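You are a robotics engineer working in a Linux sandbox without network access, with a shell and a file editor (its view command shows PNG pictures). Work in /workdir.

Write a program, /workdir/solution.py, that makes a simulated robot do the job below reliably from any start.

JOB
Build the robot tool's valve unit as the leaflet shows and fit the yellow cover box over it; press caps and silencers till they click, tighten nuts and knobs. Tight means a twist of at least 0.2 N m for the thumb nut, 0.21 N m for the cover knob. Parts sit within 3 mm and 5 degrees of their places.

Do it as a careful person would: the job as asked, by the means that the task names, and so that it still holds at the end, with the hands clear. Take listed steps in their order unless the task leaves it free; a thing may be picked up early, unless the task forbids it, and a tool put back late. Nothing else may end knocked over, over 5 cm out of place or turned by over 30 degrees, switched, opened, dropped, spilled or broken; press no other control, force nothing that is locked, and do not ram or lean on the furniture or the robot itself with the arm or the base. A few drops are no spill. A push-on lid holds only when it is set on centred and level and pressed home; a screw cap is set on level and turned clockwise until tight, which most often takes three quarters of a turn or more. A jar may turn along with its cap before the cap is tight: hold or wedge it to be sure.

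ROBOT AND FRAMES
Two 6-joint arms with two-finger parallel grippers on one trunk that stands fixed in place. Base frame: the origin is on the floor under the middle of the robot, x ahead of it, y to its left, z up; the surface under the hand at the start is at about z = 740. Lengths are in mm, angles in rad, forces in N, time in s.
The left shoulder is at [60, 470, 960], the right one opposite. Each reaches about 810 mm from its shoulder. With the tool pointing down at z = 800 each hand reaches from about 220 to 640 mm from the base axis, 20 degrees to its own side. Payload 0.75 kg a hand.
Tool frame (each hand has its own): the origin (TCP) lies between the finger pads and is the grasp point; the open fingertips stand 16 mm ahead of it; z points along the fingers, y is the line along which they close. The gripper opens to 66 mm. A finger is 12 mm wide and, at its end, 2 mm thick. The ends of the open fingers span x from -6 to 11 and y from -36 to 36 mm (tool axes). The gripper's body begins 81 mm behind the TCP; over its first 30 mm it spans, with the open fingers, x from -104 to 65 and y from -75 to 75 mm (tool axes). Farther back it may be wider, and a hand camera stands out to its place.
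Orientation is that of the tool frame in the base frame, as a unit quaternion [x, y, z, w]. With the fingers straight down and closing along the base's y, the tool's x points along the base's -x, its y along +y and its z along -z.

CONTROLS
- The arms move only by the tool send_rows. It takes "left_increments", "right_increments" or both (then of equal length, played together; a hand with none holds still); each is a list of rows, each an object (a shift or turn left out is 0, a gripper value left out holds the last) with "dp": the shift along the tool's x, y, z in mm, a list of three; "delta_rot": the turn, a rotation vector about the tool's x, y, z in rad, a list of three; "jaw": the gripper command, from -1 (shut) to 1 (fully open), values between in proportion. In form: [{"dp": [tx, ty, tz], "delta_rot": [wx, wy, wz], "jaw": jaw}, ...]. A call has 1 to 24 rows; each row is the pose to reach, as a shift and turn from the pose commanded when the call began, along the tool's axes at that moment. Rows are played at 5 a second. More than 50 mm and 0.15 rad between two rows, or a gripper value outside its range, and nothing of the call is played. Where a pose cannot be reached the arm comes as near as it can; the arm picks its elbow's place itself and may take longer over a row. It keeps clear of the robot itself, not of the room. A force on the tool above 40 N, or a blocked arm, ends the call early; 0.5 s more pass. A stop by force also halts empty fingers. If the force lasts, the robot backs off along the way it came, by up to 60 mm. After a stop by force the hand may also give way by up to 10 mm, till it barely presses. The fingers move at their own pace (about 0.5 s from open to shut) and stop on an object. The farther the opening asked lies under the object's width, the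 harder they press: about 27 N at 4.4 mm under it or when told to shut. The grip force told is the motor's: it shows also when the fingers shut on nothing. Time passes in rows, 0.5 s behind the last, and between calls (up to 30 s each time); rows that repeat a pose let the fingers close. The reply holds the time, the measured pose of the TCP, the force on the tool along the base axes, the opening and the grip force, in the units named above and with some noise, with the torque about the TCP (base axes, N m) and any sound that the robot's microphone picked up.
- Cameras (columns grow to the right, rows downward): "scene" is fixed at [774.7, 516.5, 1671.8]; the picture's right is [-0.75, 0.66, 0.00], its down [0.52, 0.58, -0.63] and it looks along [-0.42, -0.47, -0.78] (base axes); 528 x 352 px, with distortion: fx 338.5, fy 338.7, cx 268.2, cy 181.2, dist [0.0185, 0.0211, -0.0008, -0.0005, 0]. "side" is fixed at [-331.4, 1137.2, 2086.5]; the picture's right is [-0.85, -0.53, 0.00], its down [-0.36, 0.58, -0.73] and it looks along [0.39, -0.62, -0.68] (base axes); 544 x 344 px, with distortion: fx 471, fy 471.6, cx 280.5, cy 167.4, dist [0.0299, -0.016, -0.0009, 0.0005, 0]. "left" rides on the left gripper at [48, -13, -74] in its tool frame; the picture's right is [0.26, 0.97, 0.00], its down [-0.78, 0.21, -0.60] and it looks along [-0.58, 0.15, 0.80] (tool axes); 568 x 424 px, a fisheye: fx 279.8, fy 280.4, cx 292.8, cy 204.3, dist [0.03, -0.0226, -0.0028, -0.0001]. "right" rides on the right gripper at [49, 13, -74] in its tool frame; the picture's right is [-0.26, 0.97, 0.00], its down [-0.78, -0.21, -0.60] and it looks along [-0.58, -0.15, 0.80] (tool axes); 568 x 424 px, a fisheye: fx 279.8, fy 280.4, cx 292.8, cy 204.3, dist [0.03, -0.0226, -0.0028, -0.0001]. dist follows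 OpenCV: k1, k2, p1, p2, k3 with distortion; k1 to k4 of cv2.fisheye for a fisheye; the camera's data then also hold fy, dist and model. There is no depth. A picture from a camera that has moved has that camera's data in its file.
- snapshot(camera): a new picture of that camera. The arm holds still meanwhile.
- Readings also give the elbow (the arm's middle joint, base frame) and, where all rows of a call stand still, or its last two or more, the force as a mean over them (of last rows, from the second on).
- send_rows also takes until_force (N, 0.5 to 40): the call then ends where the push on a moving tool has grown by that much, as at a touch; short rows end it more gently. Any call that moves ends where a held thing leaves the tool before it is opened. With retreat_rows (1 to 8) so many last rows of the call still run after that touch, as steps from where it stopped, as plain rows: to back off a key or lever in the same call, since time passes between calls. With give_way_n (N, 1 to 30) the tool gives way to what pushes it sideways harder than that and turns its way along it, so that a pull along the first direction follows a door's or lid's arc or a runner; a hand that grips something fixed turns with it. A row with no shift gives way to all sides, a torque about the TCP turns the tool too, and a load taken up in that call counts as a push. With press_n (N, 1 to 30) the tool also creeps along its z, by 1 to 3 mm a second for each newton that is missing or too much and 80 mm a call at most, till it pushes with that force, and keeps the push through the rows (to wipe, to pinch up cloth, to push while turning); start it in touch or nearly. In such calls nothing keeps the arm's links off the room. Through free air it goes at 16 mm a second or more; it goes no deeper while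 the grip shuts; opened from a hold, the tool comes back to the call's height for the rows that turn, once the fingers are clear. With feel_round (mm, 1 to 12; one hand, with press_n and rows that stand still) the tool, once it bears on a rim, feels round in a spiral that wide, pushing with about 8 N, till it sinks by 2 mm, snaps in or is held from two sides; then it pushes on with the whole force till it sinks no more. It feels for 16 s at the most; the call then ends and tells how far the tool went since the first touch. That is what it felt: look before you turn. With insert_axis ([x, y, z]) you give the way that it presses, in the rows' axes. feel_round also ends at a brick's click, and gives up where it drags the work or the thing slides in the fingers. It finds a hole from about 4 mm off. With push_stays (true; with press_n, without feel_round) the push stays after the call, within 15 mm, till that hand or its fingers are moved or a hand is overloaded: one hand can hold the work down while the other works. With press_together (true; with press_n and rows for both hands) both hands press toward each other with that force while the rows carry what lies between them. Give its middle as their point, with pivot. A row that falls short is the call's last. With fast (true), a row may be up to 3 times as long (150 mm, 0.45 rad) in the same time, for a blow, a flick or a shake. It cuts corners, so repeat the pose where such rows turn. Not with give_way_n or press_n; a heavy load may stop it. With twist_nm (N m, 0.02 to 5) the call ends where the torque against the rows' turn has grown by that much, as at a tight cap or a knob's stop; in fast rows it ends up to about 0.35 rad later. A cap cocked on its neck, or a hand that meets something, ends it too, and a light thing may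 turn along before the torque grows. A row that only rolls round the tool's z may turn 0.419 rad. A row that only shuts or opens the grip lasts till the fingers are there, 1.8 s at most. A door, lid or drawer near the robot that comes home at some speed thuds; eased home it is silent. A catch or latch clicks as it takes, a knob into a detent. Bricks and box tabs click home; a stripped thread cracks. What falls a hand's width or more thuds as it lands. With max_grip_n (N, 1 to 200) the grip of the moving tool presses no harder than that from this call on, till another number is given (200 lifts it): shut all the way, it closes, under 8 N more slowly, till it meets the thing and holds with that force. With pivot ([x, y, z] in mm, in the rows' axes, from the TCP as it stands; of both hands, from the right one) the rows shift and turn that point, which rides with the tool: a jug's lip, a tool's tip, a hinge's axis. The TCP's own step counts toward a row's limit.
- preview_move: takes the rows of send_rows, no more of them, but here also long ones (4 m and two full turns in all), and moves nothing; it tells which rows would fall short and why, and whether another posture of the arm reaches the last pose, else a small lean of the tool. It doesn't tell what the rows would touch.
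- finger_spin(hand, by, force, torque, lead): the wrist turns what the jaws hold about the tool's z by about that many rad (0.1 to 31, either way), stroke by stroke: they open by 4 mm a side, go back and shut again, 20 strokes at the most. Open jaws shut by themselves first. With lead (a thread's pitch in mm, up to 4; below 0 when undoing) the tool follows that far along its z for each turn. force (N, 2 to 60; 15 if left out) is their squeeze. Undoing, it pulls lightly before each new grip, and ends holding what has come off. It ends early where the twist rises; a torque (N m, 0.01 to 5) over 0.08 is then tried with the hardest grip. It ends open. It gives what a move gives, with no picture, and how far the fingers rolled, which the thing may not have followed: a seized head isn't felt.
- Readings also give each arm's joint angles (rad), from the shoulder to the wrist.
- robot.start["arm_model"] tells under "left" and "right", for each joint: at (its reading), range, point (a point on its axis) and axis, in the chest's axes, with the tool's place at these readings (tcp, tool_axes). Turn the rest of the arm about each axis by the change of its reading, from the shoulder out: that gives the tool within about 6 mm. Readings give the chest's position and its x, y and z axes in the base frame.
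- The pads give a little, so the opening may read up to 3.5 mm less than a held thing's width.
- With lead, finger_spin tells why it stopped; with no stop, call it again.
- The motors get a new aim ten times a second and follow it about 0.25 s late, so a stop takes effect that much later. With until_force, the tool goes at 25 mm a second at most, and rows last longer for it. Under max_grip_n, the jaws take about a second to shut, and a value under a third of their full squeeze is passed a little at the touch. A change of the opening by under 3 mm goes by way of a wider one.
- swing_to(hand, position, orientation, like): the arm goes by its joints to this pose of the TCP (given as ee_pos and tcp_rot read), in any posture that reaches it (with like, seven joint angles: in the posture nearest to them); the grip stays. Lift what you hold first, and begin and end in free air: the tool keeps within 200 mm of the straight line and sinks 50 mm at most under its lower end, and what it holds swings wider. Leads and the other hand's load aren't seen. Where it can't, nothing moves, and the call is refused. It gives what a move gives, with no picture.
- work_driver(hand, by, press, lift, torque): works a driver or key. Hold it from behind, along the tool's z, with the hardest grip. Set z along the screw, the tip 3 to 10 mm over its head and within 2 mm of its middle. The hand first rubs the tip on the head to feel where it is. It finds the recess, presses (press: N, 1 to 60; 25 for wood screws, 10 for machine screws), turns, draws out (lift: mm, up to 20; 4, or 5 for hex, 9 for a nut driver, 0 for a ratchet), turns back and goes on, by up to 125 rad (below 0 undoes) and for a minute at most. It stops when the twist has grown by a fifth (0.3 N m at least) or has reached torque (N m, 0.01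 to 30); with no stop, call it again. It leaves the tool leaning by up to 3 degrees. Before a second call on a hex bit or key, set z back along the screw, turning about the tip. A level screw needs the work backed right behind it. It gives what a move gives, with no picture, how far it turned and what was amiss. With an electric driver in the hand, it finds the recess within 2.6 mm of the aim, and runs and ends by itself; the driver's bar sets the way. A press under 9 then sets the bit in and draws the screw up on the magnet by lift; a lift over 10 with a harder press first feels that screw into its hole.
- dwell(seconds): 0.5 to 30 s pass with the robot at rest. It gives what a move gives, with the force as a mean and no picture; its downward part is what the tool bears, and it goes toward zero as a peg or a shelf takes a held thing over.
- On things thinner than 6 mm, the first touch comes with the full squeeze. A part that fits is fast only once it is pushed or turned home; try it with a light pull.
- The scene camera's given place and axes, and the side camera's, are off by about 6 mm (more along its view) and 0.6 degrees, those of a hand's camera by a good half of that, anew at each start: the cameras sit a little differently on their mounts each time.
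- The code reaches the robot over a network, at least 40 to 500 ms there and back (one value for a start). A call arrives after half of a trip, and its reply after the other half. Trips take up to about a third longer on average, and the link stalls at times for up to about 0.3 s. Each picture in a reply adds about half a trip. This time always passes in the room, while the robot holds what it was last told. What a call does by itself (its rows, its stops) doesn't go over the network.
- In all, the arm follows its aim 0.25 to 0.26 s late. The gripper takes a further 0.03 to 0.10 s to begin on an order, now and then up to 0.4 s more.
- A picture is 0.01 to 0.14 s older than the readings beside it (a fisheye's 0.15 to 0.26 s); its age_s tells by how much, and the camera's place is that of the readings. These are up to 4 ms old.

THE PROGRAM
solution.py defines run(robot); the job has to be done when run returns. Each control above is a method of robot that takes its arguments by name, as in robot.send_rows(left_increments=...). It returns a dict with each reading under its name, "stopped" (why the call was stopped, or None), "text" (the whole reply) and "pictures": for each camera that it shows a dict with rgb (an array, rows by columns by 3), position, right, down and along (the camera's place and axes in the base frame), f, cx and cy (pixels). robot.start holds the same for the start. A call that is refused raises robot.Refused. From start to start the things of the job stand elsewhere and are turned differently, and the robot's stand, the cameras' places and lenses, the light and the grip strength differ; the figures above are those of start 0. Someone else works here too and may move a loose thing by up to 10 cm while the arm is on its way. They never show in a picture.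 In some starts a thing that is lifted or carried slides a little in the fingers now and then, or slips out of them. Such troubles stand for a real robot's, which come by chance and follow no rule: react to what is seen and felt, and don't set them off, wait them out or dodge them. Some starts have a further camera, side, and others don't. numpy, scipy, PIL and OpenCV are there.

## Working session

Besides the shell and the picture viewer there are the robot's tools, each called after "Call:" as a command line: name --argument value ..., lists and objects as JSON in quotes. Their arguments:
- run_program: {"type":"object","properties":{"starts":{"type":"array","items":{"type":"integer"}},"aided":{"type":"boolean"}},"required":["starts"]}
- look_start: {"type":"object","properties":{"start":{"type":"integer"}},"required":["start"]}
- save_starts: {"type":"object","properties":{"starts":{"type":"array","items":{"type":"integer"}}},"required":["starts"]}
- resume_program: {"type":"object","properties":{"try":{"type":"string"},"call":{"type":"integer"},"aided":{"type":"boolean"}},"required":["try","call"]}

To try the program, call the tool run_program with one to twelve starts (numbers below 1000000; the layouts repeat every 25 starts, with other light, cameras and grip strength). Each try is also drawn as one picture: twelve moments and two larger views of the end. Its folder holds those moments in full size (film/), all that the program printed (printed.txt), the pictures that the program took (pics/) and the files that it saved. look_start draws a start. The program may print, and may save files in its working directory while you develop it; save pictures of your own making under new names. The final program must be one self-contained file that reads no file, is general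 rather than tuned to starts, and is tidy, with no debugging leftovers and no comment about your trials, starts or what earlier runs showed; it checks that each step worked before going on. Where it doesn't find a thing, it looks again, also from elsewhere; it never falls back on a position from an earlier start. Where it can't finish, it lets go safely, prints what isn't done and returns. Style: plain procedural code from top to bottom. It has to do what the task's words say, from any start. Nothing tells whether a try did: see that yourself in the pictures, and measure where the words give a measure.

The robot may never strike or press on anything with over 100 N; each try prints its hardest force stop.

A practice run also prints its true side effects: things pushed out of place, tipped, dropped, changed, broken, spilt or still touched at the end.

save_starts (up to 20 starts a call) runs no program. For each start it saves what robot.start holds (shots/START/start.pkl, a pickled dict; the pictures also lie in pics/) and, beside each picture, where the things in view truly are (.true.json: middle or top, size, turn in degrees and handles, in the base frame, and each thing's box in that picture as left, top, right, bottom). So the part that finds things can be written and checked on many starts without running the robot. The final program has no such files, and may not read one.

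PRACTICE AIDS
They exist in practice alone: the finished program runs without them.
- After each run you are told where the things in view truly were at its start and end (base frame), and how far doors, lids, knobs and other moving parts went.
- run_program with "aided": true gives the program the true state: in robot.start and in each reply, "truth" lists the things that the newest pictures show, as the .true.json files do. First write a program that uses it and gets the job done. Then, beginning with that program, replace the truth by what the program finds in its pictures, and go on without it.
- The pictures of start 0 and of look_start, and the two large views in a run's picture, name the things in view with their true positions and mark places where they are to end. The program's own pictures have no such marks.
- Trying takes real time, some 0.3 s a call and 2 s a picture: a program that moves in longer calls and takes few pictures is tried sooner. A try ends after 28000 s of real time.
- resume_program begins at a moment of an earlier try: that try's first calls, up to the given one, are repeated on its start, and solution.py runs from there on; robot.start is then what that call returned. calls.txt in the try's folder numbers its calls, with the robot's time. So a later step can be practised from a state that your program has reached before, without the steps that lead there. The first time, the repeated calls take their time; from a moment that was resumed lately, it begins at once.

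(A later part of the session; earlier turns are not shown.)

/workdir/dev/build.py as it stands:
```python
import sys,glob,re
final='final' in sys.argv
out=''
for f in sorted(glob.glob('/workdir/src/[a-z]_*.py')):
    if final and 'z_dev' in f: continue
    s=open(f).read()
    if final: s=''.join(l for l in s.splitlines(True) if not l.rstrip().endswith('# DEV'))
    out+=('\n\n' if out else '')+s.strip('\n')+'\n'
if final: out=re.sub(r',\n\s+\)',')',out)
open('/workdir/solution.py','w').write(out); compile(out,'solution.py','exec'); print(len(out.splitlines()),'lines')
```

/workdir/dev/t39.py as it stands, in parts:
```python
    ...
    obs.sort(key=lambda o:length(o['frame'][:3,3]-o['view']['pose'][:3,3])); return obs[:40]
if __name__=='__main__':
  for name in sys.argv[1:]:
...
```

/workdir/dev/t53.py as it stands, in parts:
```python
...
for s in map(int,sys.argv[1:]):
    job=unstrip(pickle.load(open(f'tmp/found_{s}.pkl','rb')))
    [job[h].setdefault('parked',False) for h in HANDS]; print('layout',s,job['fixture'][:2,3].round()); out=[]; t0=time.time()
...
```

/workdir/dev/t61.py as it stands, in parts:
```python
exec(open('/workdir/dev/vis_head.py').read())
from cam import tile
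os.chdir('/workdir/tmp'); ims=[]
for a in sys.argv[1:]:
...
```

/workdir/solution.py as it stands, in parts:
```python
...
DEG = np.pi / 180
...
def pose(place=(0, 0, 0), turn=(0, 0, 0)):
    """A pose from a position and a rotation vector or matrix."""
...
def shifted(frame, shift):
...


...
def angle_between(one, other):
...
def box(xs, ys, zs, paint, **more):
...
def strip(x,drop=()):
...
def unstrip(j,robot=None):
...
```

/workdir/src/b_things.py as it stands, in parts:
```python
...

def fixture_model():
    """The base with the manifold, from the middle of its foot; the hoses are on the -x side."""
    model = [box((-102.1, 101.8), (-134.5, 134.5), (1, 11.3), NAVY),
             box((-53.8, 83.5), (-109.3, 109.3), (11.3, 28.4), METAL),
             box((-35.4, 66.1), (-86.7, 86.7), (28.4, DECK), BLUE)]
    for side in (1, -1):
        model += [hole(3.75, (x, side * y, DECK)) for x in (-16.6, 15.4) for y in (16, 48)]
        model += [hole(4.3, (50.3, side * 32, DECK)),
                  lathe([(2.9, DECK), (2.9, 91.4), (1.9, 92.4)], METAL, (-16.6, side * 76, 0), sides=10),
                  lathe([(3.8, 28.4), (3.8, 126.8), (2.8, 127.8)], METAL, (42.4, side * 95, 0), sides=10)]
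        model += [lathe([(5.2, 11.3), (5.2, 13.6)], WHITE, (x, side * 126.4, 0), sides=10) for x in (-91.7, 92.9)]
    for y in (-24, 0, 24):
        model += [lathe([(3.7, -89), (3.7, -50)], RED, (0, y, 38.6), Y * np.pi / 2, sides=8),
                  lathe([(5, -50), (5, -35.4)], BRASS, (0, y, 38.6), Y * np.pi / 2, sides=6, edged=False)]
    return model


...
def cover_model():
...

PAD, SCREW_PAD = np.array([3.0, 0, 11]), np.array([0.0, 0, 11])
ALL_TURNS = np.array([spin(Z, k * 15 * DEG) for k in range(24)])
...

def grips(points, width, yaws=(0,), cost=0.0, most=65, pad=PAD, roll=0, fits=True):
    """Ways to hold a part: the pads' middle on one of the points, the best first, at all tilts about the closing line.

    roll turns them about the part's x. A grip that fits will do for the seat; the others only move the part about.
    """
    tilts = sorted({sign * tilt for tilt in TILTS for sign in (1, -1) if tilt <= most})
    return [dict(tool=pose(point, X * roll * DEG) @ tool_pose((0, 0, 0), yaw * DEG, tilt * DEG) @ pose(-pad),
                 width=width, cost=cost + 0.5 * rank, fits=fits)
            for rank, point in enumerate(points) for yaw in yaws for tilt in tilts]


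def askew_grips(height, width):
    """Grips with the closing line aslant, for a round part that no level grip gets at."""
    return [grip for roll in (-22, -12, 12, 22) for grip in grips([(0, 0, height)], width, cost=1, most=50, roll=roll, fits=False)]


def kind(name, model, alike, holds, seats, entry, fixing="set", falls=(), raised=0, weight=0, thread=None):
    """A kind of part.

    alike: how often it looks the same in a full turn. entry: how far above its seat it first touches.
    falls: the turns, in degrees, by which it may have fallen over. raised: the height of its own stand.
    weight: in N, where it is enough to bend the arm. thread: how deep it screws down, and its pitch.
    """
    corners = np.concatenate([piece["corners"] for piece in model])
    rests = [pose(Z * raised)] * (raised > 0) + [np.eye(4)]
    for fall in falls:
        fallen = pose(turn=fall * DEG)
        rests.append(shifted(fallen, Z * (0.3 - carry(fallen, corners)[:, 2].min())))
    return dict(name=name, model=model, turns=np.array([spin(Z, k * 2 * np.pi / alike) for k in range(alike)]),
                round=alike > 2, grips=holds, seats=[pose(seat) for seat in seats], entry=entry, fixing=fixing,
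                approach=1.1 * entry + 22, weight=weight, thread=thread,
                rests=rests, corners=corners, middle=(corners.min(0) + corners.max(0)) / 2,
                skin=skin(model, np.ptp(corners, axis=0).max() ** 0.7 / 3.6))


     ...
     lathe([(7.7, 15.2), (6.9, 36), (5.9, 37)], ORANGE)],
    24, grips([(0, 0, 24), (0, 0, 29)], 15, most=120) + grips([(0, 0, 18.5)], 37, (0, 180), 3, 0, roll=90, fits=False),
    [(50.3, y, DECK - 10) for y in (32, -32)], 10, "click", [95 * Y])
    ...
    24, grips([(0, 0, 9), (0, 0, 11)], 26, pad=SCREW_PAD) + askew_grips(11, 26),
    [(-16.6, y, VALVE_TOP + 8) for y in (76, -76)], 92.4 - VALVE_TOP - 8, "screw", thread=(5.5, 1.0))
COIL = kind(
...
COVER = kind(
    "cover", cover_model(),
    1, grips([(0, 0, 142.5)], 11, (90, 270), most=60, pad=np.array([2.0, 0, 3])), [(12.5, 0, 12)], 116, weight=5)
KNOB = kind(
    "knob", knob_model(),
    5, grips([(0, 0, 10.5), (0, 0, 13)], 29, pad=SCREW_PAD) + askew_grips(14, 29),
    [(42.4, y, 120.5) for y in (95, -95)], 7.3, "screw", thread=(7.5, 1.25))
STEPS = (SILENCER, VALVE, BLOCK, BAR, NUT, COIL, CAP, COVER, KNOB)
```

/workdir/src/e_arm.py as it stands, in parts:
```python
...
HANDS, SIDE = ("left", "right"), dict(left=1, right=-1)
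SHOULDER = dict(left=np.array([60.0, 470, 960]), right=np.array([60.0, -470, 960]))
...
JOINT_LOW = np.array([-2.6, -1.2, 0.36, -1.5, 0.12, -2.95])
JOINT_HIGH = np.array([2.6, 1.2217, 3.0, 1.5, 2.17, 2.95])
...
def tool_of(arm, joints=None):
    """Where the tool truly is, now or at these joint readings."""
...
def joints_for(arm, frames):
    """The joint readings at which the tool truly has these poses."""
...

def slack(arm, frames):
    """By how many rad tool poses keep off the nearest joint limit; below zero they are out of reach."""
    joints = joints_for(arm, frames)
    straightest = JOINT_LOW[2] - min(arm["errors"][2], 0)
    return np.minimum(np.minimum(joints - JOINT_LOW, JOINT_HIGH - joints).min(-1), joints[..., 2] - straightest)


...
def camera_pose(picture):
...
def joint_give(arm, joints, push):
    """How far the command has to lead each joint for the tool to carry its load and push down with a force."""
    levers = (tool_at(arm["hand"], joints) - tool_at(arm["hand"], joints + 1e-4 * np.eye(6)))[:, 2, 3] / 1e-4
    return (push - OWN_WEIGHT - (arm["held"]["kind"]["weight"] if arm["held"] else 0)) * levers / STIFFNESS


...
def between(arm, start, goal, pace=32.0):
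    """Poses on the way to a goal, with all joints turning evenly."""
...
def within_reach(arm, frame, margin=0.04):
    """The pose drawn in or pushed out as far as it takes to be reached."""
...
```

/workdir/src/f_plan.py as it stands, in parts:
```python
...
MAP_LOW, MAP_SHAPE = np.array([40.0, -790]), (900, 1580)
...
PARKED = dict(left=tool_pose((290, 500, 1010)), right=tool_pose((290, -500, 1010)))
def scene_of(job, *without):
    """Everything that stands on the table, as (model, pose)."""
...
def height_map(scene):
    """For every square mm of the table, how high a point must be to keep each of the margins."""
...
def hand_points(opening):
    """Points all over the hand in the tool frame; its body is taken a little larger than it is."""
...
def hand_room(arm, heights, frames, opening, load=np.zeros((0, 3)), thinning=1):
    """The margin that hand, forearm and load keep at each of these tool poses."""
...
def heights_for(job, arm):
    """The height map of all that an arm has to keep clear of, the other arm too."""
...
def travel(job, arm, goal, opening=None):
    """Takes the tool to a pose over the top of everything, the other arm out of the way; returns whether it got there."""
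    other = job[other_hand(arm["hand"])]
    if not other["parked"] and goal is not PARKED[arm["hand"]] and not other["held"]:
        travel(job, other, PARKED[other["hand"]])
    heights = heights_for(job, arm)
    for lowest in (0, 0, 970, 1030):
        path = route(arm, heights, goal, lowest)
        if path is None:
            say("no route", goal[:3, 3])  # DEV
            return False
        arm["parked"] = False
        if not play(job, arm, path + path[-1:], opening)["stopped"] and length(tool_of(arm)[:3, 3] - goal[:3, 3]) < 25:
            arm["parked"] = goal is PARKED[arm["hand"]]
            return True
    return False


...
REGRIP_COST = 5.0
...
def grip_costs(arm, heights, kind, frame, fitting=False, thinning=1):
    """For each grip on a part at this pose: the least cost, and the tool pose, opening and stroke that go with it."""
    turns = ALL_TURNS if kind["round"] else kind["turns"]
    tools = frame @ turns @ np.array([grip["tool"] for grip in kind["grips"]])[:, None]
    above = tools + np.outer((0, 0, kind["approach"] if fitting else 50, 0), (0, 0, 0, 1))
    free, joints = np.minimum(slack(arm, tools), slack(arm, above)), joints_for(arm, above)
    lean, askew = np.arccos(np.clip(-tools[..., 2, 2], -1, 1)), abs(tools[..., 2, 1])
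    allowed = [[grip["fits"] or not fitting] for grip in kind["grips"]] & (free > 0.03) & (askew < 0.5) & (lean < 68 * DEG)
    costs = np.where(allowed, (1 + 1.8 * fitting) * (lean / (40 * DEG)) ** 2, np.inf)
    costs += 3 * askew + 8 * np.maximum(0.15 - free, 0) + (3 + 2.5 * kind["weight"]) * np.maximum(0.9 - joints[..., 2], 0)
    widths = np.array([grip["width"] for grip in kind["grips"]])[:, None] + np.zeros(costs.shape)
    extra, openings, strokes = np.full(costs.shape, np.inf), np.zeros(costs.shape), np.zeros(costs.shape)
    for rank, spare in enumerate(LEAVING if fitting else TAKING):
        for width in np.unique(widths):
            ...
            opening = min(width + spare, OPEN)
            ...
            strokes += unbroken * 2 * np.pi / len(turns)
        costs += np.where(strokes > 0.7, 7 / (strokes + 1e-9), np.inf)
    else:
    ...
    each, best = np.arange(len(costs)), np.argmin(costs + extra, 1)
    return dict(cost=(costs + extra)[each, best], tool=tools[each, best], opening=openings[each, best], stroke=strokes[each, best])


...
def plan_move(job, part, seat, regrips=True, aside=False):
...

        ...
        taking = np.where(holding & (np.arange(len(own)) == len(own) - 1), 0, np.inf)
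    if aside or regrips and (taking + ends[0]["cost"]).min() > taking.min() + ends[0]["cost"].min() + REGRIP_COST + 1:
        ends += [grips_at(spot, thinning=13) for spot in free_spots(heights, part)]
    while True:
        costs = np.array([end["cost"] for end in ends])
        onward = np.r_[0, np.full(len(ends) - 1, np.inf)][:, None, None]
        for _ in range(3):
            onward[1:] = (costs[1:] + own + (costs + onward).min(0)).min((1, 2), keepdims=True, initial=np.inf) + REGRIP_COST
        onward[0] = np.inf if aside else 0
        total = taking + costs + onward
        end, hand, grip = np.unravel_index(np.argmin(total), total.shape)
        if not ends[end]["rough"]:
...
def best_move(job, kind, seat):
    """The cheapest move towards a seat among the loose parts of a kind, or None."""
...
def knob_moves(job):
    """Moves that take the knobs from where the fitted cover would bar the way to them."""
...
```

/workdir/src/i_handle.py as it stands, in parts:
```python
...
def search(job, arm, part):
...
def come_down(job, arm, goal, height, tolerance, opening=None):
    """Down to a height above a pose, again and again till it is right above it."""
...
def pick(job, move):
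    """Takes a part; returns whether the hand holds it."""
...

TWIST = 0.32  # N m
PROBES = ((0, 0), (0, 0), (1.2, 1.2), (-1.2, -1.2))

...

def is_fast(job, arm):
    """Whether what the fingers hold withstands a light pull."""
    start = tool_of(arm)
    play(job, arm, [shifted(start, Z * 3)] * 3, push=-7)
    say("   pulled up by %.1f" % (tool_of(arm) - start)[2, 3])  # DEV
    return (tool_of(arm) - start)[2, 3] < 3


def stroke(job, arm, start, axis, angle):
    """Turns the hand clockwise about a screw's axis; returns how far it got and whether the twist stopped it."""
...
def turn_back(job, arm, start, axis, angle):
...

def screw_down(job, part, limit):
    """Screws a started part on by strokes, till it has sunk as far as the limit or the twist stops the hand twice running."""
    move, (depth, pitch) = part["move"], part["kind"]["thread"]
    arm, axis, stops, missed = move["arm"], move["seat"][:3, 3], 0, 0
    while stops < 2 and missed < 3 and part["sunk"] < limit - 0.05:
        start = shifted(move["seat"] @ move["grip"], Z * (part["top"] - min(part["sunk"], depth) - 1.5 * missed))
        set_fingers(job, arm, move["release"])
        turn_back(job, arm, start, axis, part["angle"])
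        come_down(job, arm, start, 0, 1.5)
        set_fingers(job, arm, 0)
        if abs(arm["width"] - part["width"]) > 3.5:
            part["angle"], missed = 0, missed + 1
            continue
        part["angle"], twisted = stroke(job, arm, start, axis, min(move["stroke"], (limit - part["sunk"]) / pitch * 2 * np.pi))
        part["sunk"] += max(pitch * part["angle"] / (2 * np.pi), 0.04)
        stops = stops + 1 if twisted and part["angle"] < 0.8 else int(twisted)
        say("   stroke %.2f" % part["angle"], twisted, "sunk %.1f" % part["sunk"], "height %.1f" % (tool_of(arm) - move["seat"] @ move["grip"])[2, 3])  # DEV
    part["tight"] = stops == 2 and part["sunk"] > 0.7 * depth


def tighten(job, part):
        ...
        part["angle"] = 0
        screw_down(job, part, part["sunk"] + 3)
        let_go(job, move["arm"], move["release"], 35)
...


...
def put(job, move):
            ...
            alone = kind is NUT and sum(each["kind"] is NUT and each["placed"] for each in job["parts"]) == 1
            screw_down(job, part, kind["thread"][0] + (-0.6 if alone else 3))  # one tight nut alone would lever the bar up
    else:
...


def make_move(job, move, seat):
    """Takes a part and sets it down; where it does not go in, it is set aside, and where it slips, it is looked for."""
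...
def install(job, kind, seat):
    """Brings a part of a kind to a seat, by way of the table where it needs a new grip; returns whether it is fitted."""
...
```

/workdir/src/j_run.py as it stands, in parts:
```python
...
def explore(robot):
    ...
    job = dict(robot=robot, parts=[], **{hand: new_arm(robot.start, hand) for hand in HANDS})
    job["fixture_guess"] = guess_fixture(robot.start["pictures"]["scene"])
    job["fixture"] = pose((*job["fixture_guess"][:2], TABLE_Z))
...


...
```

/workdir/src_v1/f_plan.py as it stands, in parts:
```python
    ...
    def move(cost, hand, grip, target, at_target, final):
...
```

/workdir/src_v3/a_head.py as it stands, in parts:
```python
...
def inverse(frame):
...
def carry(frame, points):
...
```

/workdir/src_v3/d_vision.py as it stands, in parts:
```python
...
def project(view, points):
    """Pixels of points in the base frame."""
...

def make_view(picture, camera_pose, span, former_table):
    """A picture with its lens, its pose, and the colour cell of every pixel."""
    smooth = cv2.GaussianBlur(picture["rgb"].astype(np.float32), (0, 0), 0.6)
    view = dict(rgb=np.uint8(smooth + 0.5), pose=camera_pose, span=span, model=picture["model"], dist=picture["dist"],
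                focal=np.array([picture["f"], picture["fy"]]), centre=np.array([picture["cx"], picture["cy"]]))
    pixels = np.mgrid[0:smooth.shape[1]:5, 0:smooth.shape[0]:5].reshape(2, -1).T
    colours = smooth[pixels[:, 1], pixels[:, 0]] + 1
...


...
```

```bash
cd /workdir; cp -r src src_v4; cat > dev/ed.py <<'E'
def sub(f,a,b):
    p='/workdir/src/'+f; s=open(p).read()
    assert s.count(a)==1,(f,s.count(a),a[:60]); open(p,'w').write(s.replace(a,b))
def func(f,name,new):
    import re
    p='/workdir/src/'+f; s=open(p).read()
    m=re.search(r'^def %s\(.*?(?=^\n\n\S|\Z)'%name,s,re.S|re.M); assert m,name
    open(p,'w').write(s[:m.start()]+new.strip('\n')+'\n'+s[m.end():])
E
cat > tmp/e1.py <<'E'
import sys; sys.path.insert(0,'/workdir/dev')
from ed import *
func('g_survey.py','guess_fixture','''
def guess_fixture(pictures):
    """The fixture's rough place, from where any of the cameras sees blue on the table."""
    grid = np.moveaxis(np.mgrid[200:700:4, -450:450:4, 760:761], 0, -1)[:, :, 0].astype(float)
    seen = np.zeros(grid.shape[:2], np.float32)
    for picture in pictures:
        pixels = project(lens(picture, camera_pose(picture)), grid).astype(np.float32)
        red, green, blue = np.moveaxis(cv2.remap(picture["rgb"], pixels, None, cv2.INTER_LINEAR).astype(float), -1, 0)
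        seen[(blue > 1.25 * red) & (blue > 1.1 * green) & (blue > 40)] = 1
    share = cv2.blur(seen, (67, 51), borderType=cv2.BORDER_CONSTANT)
    return grid[share >= 0.97 * share.max()].mean(0)
''')
sub('d_vision.py','''def make_view(picture, camera_pose, span, former_table):''','''def lens(picture, frame):
    return dict(pose=frame, model=picture["model"], dist=picture["dist"],
                focal=np.array([picture["f"], picture["fy"]]), centre=np.array([picture["cx"], picture["cy"]]))


def make_view(picture, frame, span, former_table):''')
sub('d_vision.py','''    view = dict(rgb=np.uint8(smooth + 0.5), pose=camera_pose, span=span, model=picture["model"], dist=picture["dist"],
                focal=np.array([picture["f"], picture["fy"]]), centre=np.array([picture["cx"], picture["cy"]]))
''','''    view = dict(lens(picture, frame), rgb=np.uint8(smooth + 0.5), span=span)
''')
sub('j_run.py','guess_fixture(robot.start["pictures"]["scene"])','guess_fixture(robot.start["pictures"].values())')
# load and elbow
sub('e_arm.py','''def slack(arm, frames):
    """By how many rad tool poses keep off the nearest joint limit; below zero they are out of reach."""
    joints = joints_for(arm, frames)
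    straightest = JOINT_LOW[2] - min(arm["errors"][2], 0)
''','''def load_of(arm):
    return arm["held"]["kind"]["weight"] if arm["held"] else 0


def slack(arm, frames):
    """By how many rad tool poses keep off the nearest joint limit; below zero they are out of reach.

    A load needs a well bent elbow: else the joints' friction reads as a force that stops the arm.
    """
    joints = joints_for(arm, frames)
    straightest = JOINT_LOW[2] - min(arm["errors"][2], 0) + 0.12 * load_of(arm)
''')
sub('e_arm.py','''(arm["held"]["kind"]["weight"] if arm["held"] else 0)) * levers''','''load_of(arm)) * levers''')
sub('f_plan.py','''    turns = ALL_TURNS if kind["round"] else kind["turns"]
    tools =''','''    arm, turns = dict(arm, held=dict(kind=kind)), ALL_TURNS if kind["round"] else kind["turns"]
    tools =''')
sub('f_plan.py','''(3 + 2.5 * kind["weight"]) * np.maximum(0.9 - joints[..., 2], 0)''','''(3 + kind["weight"]) * np.maximum(0.9 + 0.07 * kind["weight"] - joints[..., 2], 0)''')
sub('f_plan.py','7 / (strokes','10 / (strokes')
# rolled grips
sub('b_things.py','''roll=0, fits=True):''','''roll=(0, 0, 0), fits=True):''')
sub('b_things.py','''    roll turns them about the part's x. A grip''','''    roll turns them all (a rotation vector in degrees). A grip''')
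sub('b_things.py','''pose(point, X * roll * DEG) @''','''pose(point, np.radians(roll)) @''')
s=open('/workdir/src/b_things.py').read().replace('roll=roll,','roll=roll * X,').replace('roll=90,','roll=90 * X,'); open('/workdir/src/b_things.py','w').write(s)
sub('b_things.py','''    1, grips([(0, 0, 142.5)], 11, (90, 270), most=60, pad=np.array([2.0, 0, 3])), [(12.5, 0, 12)], 116, weight=5)''',
'''    1, [grip for roll in (0, -14, 14, -28, 28) for grip in grips([(0, 0, 142.5)], 11, (90, 270), most=60, pad=HANDLE_PAD, roll=roll * Y)],
    [(12.5, 0, 12)], 116, weight=5)''')
sub('b_things.py','''PAD, SCREW_PAD = np.array([3.0, 0, 11]), np.array([0.0, 0, 11])''','''PAD, SCREW_PAD, HANDLE_PAD = np.array([(3.0, 0, 11), (0, 0, 11), (2, 0, 3)])''')
sub('b_things.py','thread=(5.5, 1.0)','thread=(6.1, 1.0)')
sub('b_things.py','thread=(7.5, 1.25)','thread=(7.6, 1.25)')
# screws
func('i_handle.py','is_fast','''
def is_fast(job, arm):
    """Whether what the fingers hold withstands a light pull: the force grows, and the hand hardly rises."""
    start = tool_of(arm)
    pull = -play(job, arm, [shifted(start, Z * 3)] * 3, push=-9)[arm["hand"] + "_contact_force"][2]
    say("   pulled up by %.1f" % (tool_of(arm) - start)[2, 3], "with %.0f" % pull)  # DEV
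    return pull - (tool_of(arm) - start)[2, 3] > 6
''')
func('i_handle.py','screw_down','''
def screw_down(job, part, limit):
    """Screws a started part on by strokes, till it has sunk as far as the limit or the twist has twice stopped the hand."""
    move, (depth, pitch) = part["move"], part["kind"]["thread"]
    arm, axis, stops, missed = move["arm"], move["seat"][:3, 3], 0, 0
    while stops < 2 and missed < 3 and part["sunk"] < limit - 0.05:
        start = shifted(move["seat"] @ move["grip"], Z * (part["top"] - min(part["sunk"], depth) - 1.5 * missed))
        set_fingers(job, arm, move["release"])
        turn_back(job, arm, start, axis, part["angle"])
        come_down(job, arm, start, 0, 1.5)
        set_fingers(job, arm, 0)
        if abs(arm["width"] - part["width"]) > 3.5:
            part["angle"], missed = 0, missed + 1
            continue
        part["angle"], twisted = stroke(job, arm, start, axis, min(move["stroke"], (limit - part["sunk"]) / pitch * 2 * np.pi))
        part["sunk"] += max(pitch * part["angle"] / (2 * np.pi), 0.04)
        stops += twisted and part["sunk"] > 0.8 * depth
        say("   stroke %.2f" % part["angle"], twisted, "sunk %.1f" % part["sunk"], "height %.1f" % (tool_of(arm) - move["seat"] @ move["grip"])[2, 3])  # DEV
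    part["tight"] = stops == 2 or stops == 1 and part["sunk"] > depth + 1
''')
sub('i_handle.py','''screw_down(job, part, part["sunk"] + 3)''','''screw_down(job, part, max(part["sunk"], part["kind"]["thread"][0]) + 1.5)''')
sub('i_handle.py','''(-0.6 if alone else 3))''','''(-0.7 if alone else 1.8))''')
sub('i_handle.py','''TWIST = 0.32  # N m
PROBES = ((0, 0), (0, 0), (1.2, 1.2), (-1.2, -1.2))''','''TWIST = 0.3  # N m
PROBES = ((0, 0), (0, 0), (1.2, 1.2), (-1.2, -1.2), (1.2, -1.2), (-1.2, 1.2))''')
E
python tmp/e1.py && python dev/build.py
cat > dev/dry.py <<'E'
import sys,os,pickle,time,numpy as np
sys.path.insert(0,'/workdir'); os.chdir('/workdir/tmp')
import solution as S
from solution import *
ONLY=os.environ.get('ONLY'); out=[]
def play(job,arm,path,opening=None,push=None,**o):
    s=S.slack(arm,np.array(path)).min()
    if s<-0.02: out.append('OOR%.2f:%s'%(s,sys._getframe(1).f_code.co_name))
    j=S.joints_for(arm,np.array(path))
    if arm['held'] and arm['held']['kind'] is COVER:
        t=max(angle_between((p@arm['held']['in_hand'])[:3,2],Z) for p in path)/DEG
        if t>8: out.append('swing%.0f'%t)
        job['elbow']=min(job.get('elbow',9),j[:,2].min())
    arm['joints']=arm['command']=np.clip(j[-1],JOINT_LOW,JOINT_HIGH)
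    if opening is not None: arm['opening']=arm['width']=opening
    return dict(short=False,stopped=None,text='snap')
def set_fingers(job,arm,o): arm['opening']=o; arm['width']=o or job['mv']['width']
def sight_held(job,view,arm): arm['held']['pose']=tool_of(arm)@arm['held']['in_hand']
def trace_move(m):
    m['arm']['_']=0; JOB['mv']=m; p=m['part']; g=m['grip']
    out.append('| %s%s %s%.0f>%.0f%s(%.1f)'%(p['kind']['name'][-4:],'L' if p['pose'][2,2]<.9 else '',m['arm']['hand'][0],angle_between((p['pose']@g)[:3,2],-Z)/DEG,angle_between((m['seat']@g)[:3,2],-Z)/DEG,('s%.0f'%(m['stroke']/DEG) if m['stroke'] else '') if m['final'] else '@%d,%d'%tuple(m['seat'][:2,3]),m['cost']))
def say(*a):
    if 'no route' in str(a[0]): out.append('NOROUTE:'+sys._getframe(2).f_code.co_name)
def screw_down(job,part,limit): part['tight']=True
for k,v in dict(play=play,set_fingers=set_fingers,sight_held=sight_held,trace_move=trace_move,say=say,screw_down=screw_down,look=lambda *a:None,sight_part=lambda *a:True,fixture_shift=lambda *a:np.eye(4),sits_right=lambda *a:True,start_thread=lambda *a:True,push_in=lambda *a:True,checkpoint=lambda j:0).items(): setattr(S,k,v)
def load(s):
    global JOB
    JOB=job=unstrip(pickle.load(open(f'found_{s}.pkl','rb')))
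    for h in HANDS: job[h].update(parked=True,joints=joints_for(job[h],PARKED[h]),held=None,width=66,opening=66)
    return job
if __name__=='__main__':
  for s in map(int,sys.argv[1:]):
    job=load(s); t0=time.time(); out.clear()
    for k in STEPS:
        if ONLY and not any(o in k['name'] for o in ONLY.split(',')):
            for p,seat in zip([p for p in job['parts'] if p['kind'] is k],k['seats']):
                if STEPS.index(k)<max(i for i,q in enumerate(STEPS) if any(o in q['name'] for o in ONLY.split(','))): p.update(pose=job['fixture']@seat,placed=True)
            continue
        if k is COVER and not(ONLY and 'knob' not in ONLY):
            for m,seat in S.knob_moves(job):
                if np.isfinite(m['cost']): S.make_move(job,m,seat)
                else: out.append('NOASIDE')
        for seat in k['seats']:
            if not S.install(job,k,seat): out.append('FAILED '+k['name'])
    txt=' '.join(out).split('| ')
    if not ONLY: txt=[t for t in txt if any(c in t for c in('@','NO','OOR','FAIL','swing')) or t and float(t.split('(')[1].split(')')[0])>5]
    print(s,job['fixture'][:2,3].round(),'| '.join(txt),'elbow %.2f'%job.get('elbow',0),'%.0fs'%(time.time()-t0),flush=True)
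E
(ONLY=cover python dev/dry.py 0 1 2 3 4 5 6 7 8 9 10 11 > tmp/o1 &  ONLY=cover python dev/dry.py 12 13 14 15 17 18 19 20 21 22 23 24 >tmp/o2; wait); cat tmp/o1 tmp/o2 | cut -c1-260
```

```text
1882 lines
0 [383. -50.] | over r30>30(3.1) elbow 1.15 1s
1 [436.  97.] | over r0>0@270,-170(12.8) | over l50>50(7.4) elbow 1.02 4s
2 [383.  51.] | over r50>50(7.5) NOROUTE:put | over r50>50@330,-300(13.6) swing13 | over r42>42(7.0) NOROUTE:put | over r42>42@360,-250(13.8) | over r42>42(7.0) NOROUTE:put | over r42>42@360,-250(13.8) | over r42>42(7.0) NOROUTE:put | over r42>42@360,-250(13.8
3 [428.   0.] | over r42>42(7.3) swing18 elbow 1.03 1s
4 [440.   1.] | over r42>42(7.5) NOROUTE:put | over r42>42@320,-360(14.0) | over r42>42(7.2) NOROUTE:put | over r42>42@320,-360(14.0) | over r42>42(7.2) NOROUTE:put | over r42>42@320,-360(14.0) | over r42>42(7.2) NOROUTE:put | over r42>42@320,-360(14.0) | over
5 [433.  50.] | over r44>44(11.4) NOROUTE:put | over r44>44@330,-220(17.7) swing40 | over r47>47(10.1) NOROUTE:put | over r47>47@330,-220(17.9) | over r47>47(10.1) NOROUTE:put | over r47>47@330,-220(17.9) | over r47>47(10.1) NOROUTE:put | over r47>47@330,-220(
6 [433. 102.] | over r0>0@269,-170(12.8) | over l50>50(7.4) elbow 1.03 4s
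7 [ 383. -153.] | over r8>8(0.9) elbow 1.19 1s
8 [431. -51.] | over r33>33(5.0) elbow 1.14 1s
9 [ 437. -101.] | over r30>30(3.5) swing23 elbow 1.05 1s
10 [430.   1.] | over r42>42(6.9) NOROUTE:put | over r42>42@350,-270(13.5) | over r42>42(6.6) NOROUTE:put | over r42>42@350,-270(13.5) | over r42>42(6.6) NOROUTE:put | over r42>42@350,-270(13.5) | over r42>42(6.6) NOROUTE:put | over r42>42@350,-270(13.5) | ove
11 [ 431. -201.] | over r16>16(1.1) elbow 1.15 1s
12 [428. 103.] | over r0>0@269,-160(12.0) | over l45>45(6.6) elbow 1.02 4s
13 [482. 103.] | over r0>0@269,-100(10.4) | over l33>33(5.2) elbow 1.06 4s
14 [430.   1.] | over r42>42(7.0) swing14 elbow 1.01 1s
15 [434. -49.] | over r33>33(5.4) elbow 1.13 1s
17 [429.  -2.] | over r42>42(6.9) NOROUTE:put | over r42>42@360,-300(13.4) | over r42>42(6.6) NOROUTE:put | over r42>42@360,-300(13.4) | over r42>42(6.6) NOROUTE:put | over r42>42@360,-300(13.4) | over r42>42(6.6) NOROUTE:put | over r42>42@360,-300(13.4) | ove
18 [444. 104.] FAILED cover elbow 0.00 1s
19 [432. 100.] | over r30>30@269,-170(14.1) swing23 | over l50>50(7.6) elbow 1.00 3s
20 [380.   0.] | over r28>28(6.5) swing17 elbow 1.01 1s
21 [429.  51.] | over r51>51(10.1) NOROUTE:put | over r51>51@310,-230(17.1) swing18 | over r51>51(9.7) NOROUTE:put | over r51>51@310,-229(17.1) | over r51>51(9.7) NOROUTE:put | over r51>51@310,-230(17.1) | over r51>51(9.7) NOROUTE:put | over r51>51@310,-230(17
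22 [432. 102.] | over r60>60(14.7) swing91 elbow 1.00 3s
23 [434. -98.] | over r29>29(5.6) swing10 elbow 1.04 1s
24 [434. -50.] | over r33>33(5.0) swing17 elbow 1.03 1s
```

```bash
cd /workdir; cat > dev/t73.py <<'E'
import sys; sys.path.insert(0,'/workdir/dev')
from dry import *
import dry
np.set_printoptions(precision=2,suppress=True,linewidth=170)
for s in map(int,sys.argv[1:]):
    job=load(s)
    for k in STEPS[:7]:
        for p,seat in zip([p for p in job['parts'] if p['kind'] is k],k['seats']): p.update(pose=job['fixture']@seat,placed=True)
    m=S.best_move(job,COVER,COVER['seats'][0]); job['mv']=m
    if m is None: print('none'); continue
    S.pick(job,m); arm=m['arm']; part=m['part']
    goal=shifted(m['seat']@inverse(part['in_hand']),Z*COVER['approach']); heights=S.heights_for(job,arm); start=tool_of(arm)
    print(s,'start',joints_for(arm,start),'goal',joints_for(arm,goal))
    held=part
    load_=carry(held["in_hand"], np.concatenate([held["kind"]["skin"]["points"], held["kind"]["corners"]]))
    for level in range(910,1100,30):
        high=[within_reach(arm, shifted(end, Z * (level - end[2, 3]))) if level > end[2, 3] + 8 else end for end in (start, goal)]
        ac=np.array(between(arm,*high,14))
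        print(level,high[0][:3,3],slack(arm,np.array(high)),joints_for(arm,high[0]),hand_room(arm,heights,ac,11,load_).min(),'swing %.0f'%(max(angle_between((p@held['in_hand'])[:3,2],Z) for p in ac)/DEG))
E
python dev/t73.py 10 5 2
```

```text
10 start [0.21 0.6  1.34 0.31 1.84 0.08] goal [0.77 0.44 1.17 0.44 0.89 2.11]
910 [ 419.56 -332.3   913.48] [0.33 0.21] [0.21 0.6  1.34 0.31 1.84 0.08] -1.0 swing 21
940 [ 419.56 -332.3   940.  ] [0.26 0.21] [0.21 0.57 1.31 0.32 1.91 0.1 ] -1.0 swing 21
970 [ 419.56 -332.3   970.  ] [0.18 0.21] [0.21 0.54 1.25 0.33 1.99 0.13] -1.0 swing 21
1000 [ 419.56 -332.3  1000.  ] [0.1  0.21] [0.21 0.52 1.19 0.35 2.07 0.16] -1.0 swing 20
1030 [ 404.62 -338.02 1030.  ] [0.05 0.21] [0.21 0.45 1.21 0.35 2.12 0.17] -1.0 swing 20
1060 [ 359.79 -355.19 1060.  ] [0.04 0.16] [0.19 0.26 1.39 0.34 2.13 0.16] -1.0 swing 20
1090 [ 247.73 -398.1  1090.  ] [0.03 0.05] [ 0.13 -0.14  1.79  0.29  2.14  0.08] 7.0 swing 23
5 start [ 0.4   0.2   2.02 -0.93  0.39 -2.52] goal [0.89 0.55 0.99 0.13 0.86 2.37]
910 [ 518.01 -324.88  913.66] [0.27 0.03] [ 0.4   0.2   2.02 -0.93  0.39 -2.52] -1.0 swing 86
940 [ 518.01 -324.88  940.  ] [0.24 0.03] [ 0.4   0.15  1.99 -0.76  0.44 -2.71] -1.0 swing 86
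970 [ 518.01 -324.88  970.  ] [0.09 0.03] [ 0.4   0.1   1.94 -0.62  0.51 -2.86] -1.0 swing 86
1000 [ 457.   -344.21 1000.  ] [0.04 0.03] [ 0.43 -0.14  2.12 -0.57  0.57 -2.91] -1.0 swing 85
1030 [ 327.35 -385.29 1030.  ] [-0.    0.03] [ 0.54 -0.66  2.42 -0.5   0.82 -2.95] 7.0 swing 84
1060 [ 624.78 -291.05 1060.  ] [-0.08  0.04] [ 0.37  0.38  1.22 -0.31  0.88  3.03] 18.0 swing 2
1090 [ 624.78 -291.05 1090.  ] [-0.03  0.04] [ 0.37  0.38  1.12 -0.28  0.98  2.98] 18.0 swing 1
2 start [ 0.88  0.03  2.36 -1.18  0.98 -0.95] goal [0.85 0.49 1.16 0.66 0.89 2.14]
910 [ 372.89 -344.03  912.9 ] [0.32 0.2 ] [ 0.88  0.03  2.36 -1.18  0.98 -0.95] -1.0 swing 64
940 [ 372.89 -344.03  940.  ] [0.38 0.2 ] [ 0.88 -0.05  2.32 -1.12  1.03 -1.06] -1.0 swing 65
970 [ 372.89 -344.03  970.  ] [0.44 0.2 ] [ 0.88 -0.11  2.28 -1.06  1.09 -1.17] -1.0 swing 66
1000 [ 372.89 -344.03 1000.  ] [0.48 0.2 ] [ 0.88 -0.17  2.22 -1.02  1.15 -1.27] -1.0 swing 66
1030 [ 372.89 -344.03 1030.  ] [0.52 0.2 ] [ 0.88 -0.21  2.15 -0.98  1.21 -1.37] -1.0 swing 67
1060 [ 372.89 -344.03 1060.  ] [0.54 0.15] [ 0.88 -0.25  2.08 -0.96  1.28 -1.46] -1.0 swing 69
1090 [ 372.89 -344.03 1090.  ] [0.56 0.05] [ 0.88 -0.27  2.   -0.94  1.34 -1.54] 0.0 swing 71
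```

```bash
cd /workdir; cat > tmp/e2.py <<'E'
import sys; sys.path.insert(0,'/workdir/dev')
from ed import *
sub('f_plan.py','''    return dict(cost=(costs + extra)[each, best], tool=tools[each, best], opening=openings[each, best], stroke=strokes[each, best])
''','''    found = dict(cost=costs + extra, tool=tools, opening=openings, stroke=strokes, lean=lean, roll=joints[..., 5])
    return {key: values[each, best] for key, values in found.items()}


def carrying_costs(kind, source, ends):
    """What each grip costs at each end; a heavy part also swings out of level when a leaning hand rolls on the way."""
    costs, rolls = (np.array([end[key] for end in ends]) for key in ("cost", "roll"))
    return costs + 6 * kind["weight"] * source["lean"] * (1 - np.cos((rolls - source["roll"]) / 2))
''')
sub('f_plan.py','''(taking + ends[0]["cost"]).min() > taking.min()''','''(taking + carrying_costs(kind, source, ends)).min() > taking.min()''')
sub('f_plan.py','''        costs = np.array([end["cost"] for end in ends])
        onward = np.r_[0, np.full(len(ends) - 1, np.inf)][:, None, None]
        for _ in range(3):
            onward[1:] = (costs[1:] + own + (costs + onward).min(0)).min((1, 2), keepdims=True, initial=np.inf) + REGRIP_COST
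        onward[0] = np.inf if aside else 0
        total = taking + costs + onward
''','''        steps = np.array([(end["cost"] + own + carrying_costs(kind, end, ends)).min((1, 2)) for end in ends]) + REGRIP_COST
        onward = np.r_[0, steps[1:, 0]]
        for _ in range(2):
            onward = np.minimum(onward, (steps + onward).min(1))
        onward[0] = np.inf if aside else 0
        total = taking + carrying_costs(kind, source, ends) + onward[:, None, None]
''')
E
python tmp/e2.py && python dev/build.py
(ONLY=cover python dev/dry.py 0 1 2 3 4 5 6 7 8 9 10 11 > tmp/o1 &  ONLY=cover python dev/dry.py 12 13 14 15 17 18 19 20 21 22 23 24 >tmp/o2; wait); cat tmp/o1 tmp/o2 | cut -c1-200
```

```text
1889 lines
0 [383. -50.] | over r30>30(3.3) elbow 1.15 1s
1 [436.  97.] | over r0>0@270,-170(13.8) | over l50>50(8.4) elbow 1.02 5s
2 [383.  51.] | over r0>0@490,-230(13.3) | over r42>42(7.8) elbow 1.06 3s
3 [428.   0.] | over r0>0@309,-340(13.1) | over r37>37(7.6) elbow 1.00 3s
4 [440.   1.] | over r0>0@350,-320(14.1) | over r37>37(8.3) elbow 1.02 3s
5 [433.  50.] | over r0>0@269,-220(19.1) | over l60>60(13.9) elbow 1.03 5s
6 [433. 102.] | over r0>0@269,-170(13.8) | over l50>50(8.4) elbow 1.03 5s
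7 [ 383. -153.] | over r8>8(1.3) elbow 1.19 1s
8 [431. -51.] | over r35>35(6.1) elbow 1.00 1s
9 [ 437. -101.] | over r0>0@320,-380(9.3) | over r21>21(3.5) elbow 1.11 3s
10 [430.   1.] | over r0>0@430,-279(13.1) | over r37>37(7.4) elbow 1.01 3s
11 [ 431. -201.] | over r8>8(1.5) elbow 1.05 1s
12 [428. 103.] | over r0>0@269,-160(13.0) | over l45>45(7.6) elbow 1.02 4s
13 [482. 103.] | over r0>0@269,-40(11.3) | over l33>33(6.2) elbow 1.12 3s
14 [430.   1.] | over r0>0@429,-280(13.2) | over r37>37(7.5) elbow 1.01 3s
15 [434. -49.] | over r28>28(7.0) elbow 1.02 1s
17 [429.  -2.] | over r0>0@430,-290(12.9) | over r37>37(7.2) elbow 1.04 3s
18 [444. 104.] FAILED cover elbow 0.00 2s
19 [432. 100.] | over r30>30@270,-170(20.7) | over r0>0@270,-170(13.8) | over l50>50(8.6) elbow 1.00 7s
20 [380.   0.] | over r0>0@400,-290(10.8) | over r33>33(5.1) elbow 1.11 4s
21 [429.  51.] | over r0>0@270,-210(18.0) | over l60>60(12.7) elbow 1.04 7s
22 [432. 102.] | over r30>30@369,-220(34.0) | over r0>0@420,-230(27.2) | over r60>60(21.9) swing11 elbow 1.00 9s
23 [434. -98.] | over r16>16(9.0) elbow 1.00 3s
24 [434. -50.] | over r0>0@320,-359(10.7) | over r33>33(5.0) elbow 1.14 3s
```

```bash
cd /workdir; cat > tmp/e3.py <<'E'
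import sys,re; sys.path.insert(0,'/workdir/dev')
from ed import *
s=open('/workdir/src/f_plan.py').read()
m=re.search(r'@functools.lru_cache\(maxsize=16\)\ndef hand_points.*?\n\n\n',s,re.S); hp=m.group(0)
open('/workdir/src/f_plan.py','w').write(s.replace(hp,''))
sub('b_things.py','def fixture_model():',hp+'def fixture_model():')
sub('b_things.py','''def kind(name,''','''def handle_grips():
    """Grips on the cover's handle, from all sides from which the open hand clears the box."""
    planes = cover_model()[0]["planes"]
    every = [grip for roll in range(-42, 43, 14) for grip in grips([(0, 0, 142.5)], 11, (90, 270), pad=HANDLE_PAD, roll=roll * Y)]
    return [grip for grip in every if (carry(grip["tool"], hand_points(27)) @ planes[:, :3].T + planes[:, 3]).max(1).min() > 4]


def kind(name,''')
sub('b_things.py','''    "cover", cover_model(),
    1, [grip for roll in (0, -14, 14, -28, 28) for grip in grips([(0, 0, 142.5)], 11, (90, 270), most=60, pad=HANDLE_PAD, roll=roll * Y)],
    [(12.5, 0, 12)], 116, weight=5)''','''    "cover", cover_model(), 1, handle_grips(), [(12.5, 0, 12)], 116, weight=5)''')
sub('f_plan.py','(askew < 0.5)','(askew < 0.7)')
E
python tmp/e3.py && python dev/build.py; python - <<'E'
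import sys; sys.path.insert(0,'/workdir')
from solution import *
import collections
d=collections.defaultdict(list)
for g in COVER['grips']:
    T=g['tool']
    if T[0,1]>0: d[round(np.degrees(np.arcsin(T[2,1])))].append(round(np.degrees(np.arcsin(T[1,2]))))
print(dict(d))
E
(ONLY=cover python dev/dry.py 0 1 2 3 4 5 6 7 8 9 10 11 > tmp/o1 &  ONLY=cover python dev/dry.py 12 13 14 15 17 18 19 20 21 22 23 24 >tmp/o2; wait); cat tmp/o1 tmp/o2 | cut -c1-200
```

```text
1894 lines
{42: [45, 40, 35, 30, 24, 16, 8, 0, -8, -16, -24, -30, -35, -40, -45, -50], 28: [60, 55, 50, 45, 40, 35, 30, 24, 16, 8, 0, -8, -16, -24, -30, -35, -40, -45, -50, -55, -60], 14: [65, 60, 55, 50, 45, 40, 35, 30, 24, 16, 8, 0, -8, -16, -24, -30, -35, -40, -45, -50, -55, -60], 0: [65, 60, 55, 50, 45, 40, 35, 30, 24, 16, 8, 0, -8, -16, -24, -30, -35, -40, -45, -50, -55, -60, -65], -14: [65, 60, 55, 50, 45, 40, 35, 30, 24, 16, 8, 0, -8, -16, -24, -30, -35, -40, -45, -50, -55, -60], -28: [60, 55, 50, 45, 40, 35, 30, 24, 16, 8, 0, -8, -16, -24, -30, -35, -40, -45, -50, -55, -60], -42: [45, 40, 35, 30, 24, 16, 8, 0, -8, -16, -24, -30, -35, -40, -45, -50]}
0 [383. -50.] | over r30>30(3.3) elbow 1.15 1s
1 [436.  97.] | over r0>0@270,-170(13.8) | over l50>50(8.4) elbow 1.02 6s
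2 [383.  51.] | over r0>0@490,-230(13.3) | over r42>42(7.8) elbow 1.06 4s
3 [428.   0.] | over r0>0@309,-340(13.1) | over r37>37(7.6) elbow 1.00 3s
4 [440.   1.] | over r0>0@350,-320(14.1) | over r37>37(8.3) elbow 1.02 4s
5 [433.  50.] | over r50>50(16.8) elbow 1.06 2s
6 [433. 102.] | over r0>0@269,-170(13.8) | over l50>50(8.4) elbow 1.03 5s
7 [ 383. -153.] | over r8>8(1.3) elbow 1.19 1s
8 [431. -51.] | over r35>35(6.1) elbow 1.00 1s
9 [ 437. -101.] | over r0>0@320,-380(9.3) | over r21>21(3.5) elbow 1.11 3s
10 [430.   1.] | over r0>0@430,-279(13.1) | over r37>37(7.4) elbow 1.01 3s
11 [ 431. -201.] | over r8>8(1.5) elbow 1.05 1s
12 [428. 103.] | over r0>0@269,-160(13.0) | over l45>45(7.6) elbow 1.02 5s
13 [482. 103.] | over r0>0@269,-40(11.3) | over l33>33(6.2) elbow 1.12 3s
14 [430.   1.] | over r0>0@429,-280(13.2) | over r37>37(7.5) elbow 1.01 3s
15 [434. -49.] | over r28>28(7.0) elbow 1.02 1s
17 [429.  -2.] | over r0>0@430,-290(12.9) | over r37>37(7.2) elbow 1.04 4s
18 [444. 104.] | over r0>0@440,-220(42.5) | over r61>61(37.1) NOROUTE:put | over r61>61@530,-120(44.9) | over r61>61(33.5) NOROUTE:put | over r61>61@530,-120(44.4) | over r61>61(33.5) NOROUTE:put | ov
19 [432. 100.] | over r30>30@270,-170(20.7) | over r0>0@270,-170(13.8) | over l50>50(8.6) elbow 1.00 8s
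20 [380.   0.] | over r0>0@400,-290(10.8) | over r33>33(5.1) elbow 1.11 3s
21 [429.  51.] | over r0>0@270,-210(18.0) | over l60>60(12.7) elbow 1.04 4s
22 [432. 102.] | over r30>30@369,-220(34.0) | over r0>0@420,-230(27.2) | over r60>60(21.9) swing11 elbow 1.00 7s
23 [434. -98.] | over r16>16(9.0) elbow 1.00 2s
24 [434. -50.] | over r0>0@320,-359(10.7) | over r33>33(5.0) elbow 1.14 3s
```

```bash
cd /workdir; cat > dev/map.py <<'E'
import sys; sys.path.insert(0,'/workdir/dev')
from dry import *
ims=[]
for s in map(int,sys.argv[1:]):
    job=load(s)
    for k in STEPS[:int(os.environ.get('K',0))]:
        for p,seat in zip([p for p in job['parts'] if p['kind'] is k],k['seats']): p.update(pose=job['fixture']@seat,placed=True)
    h=height_map(scene_of(job))[0]
    im=cv2.applyColorMap(np.uint8(np.clip((h>0)*40+h/3,0,255)),cv2.COLORMAP_TURBO)
    for hand in HANDS:
        for r in (600,700): cv2.circle(im,(int(SHOULDER[hand][1]-MAP_LOW[1]),int(SHOULDER[hand][0]-MAP_LOW[0])),r,(255,255,255))
    im=cv2.resize(im[::-1,::-1][100:800,120:1460],None,fx=.6,fy=.6,interpolation=cv2.INTER_AREA); cv2.putText(im,str(s),(10,30),0,1,(255,255,255),2); ims.append(im)
if len(ims)%2: ims.append(ims[0]*0)
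cv2.imwrite('a.png',np.vstack([np.hstack(ims[i:i+2]) for i in range(0,len(ims),2)]))
E
K=7 python dev/map.py 18 22 5 21
```

```text
(no output)
```

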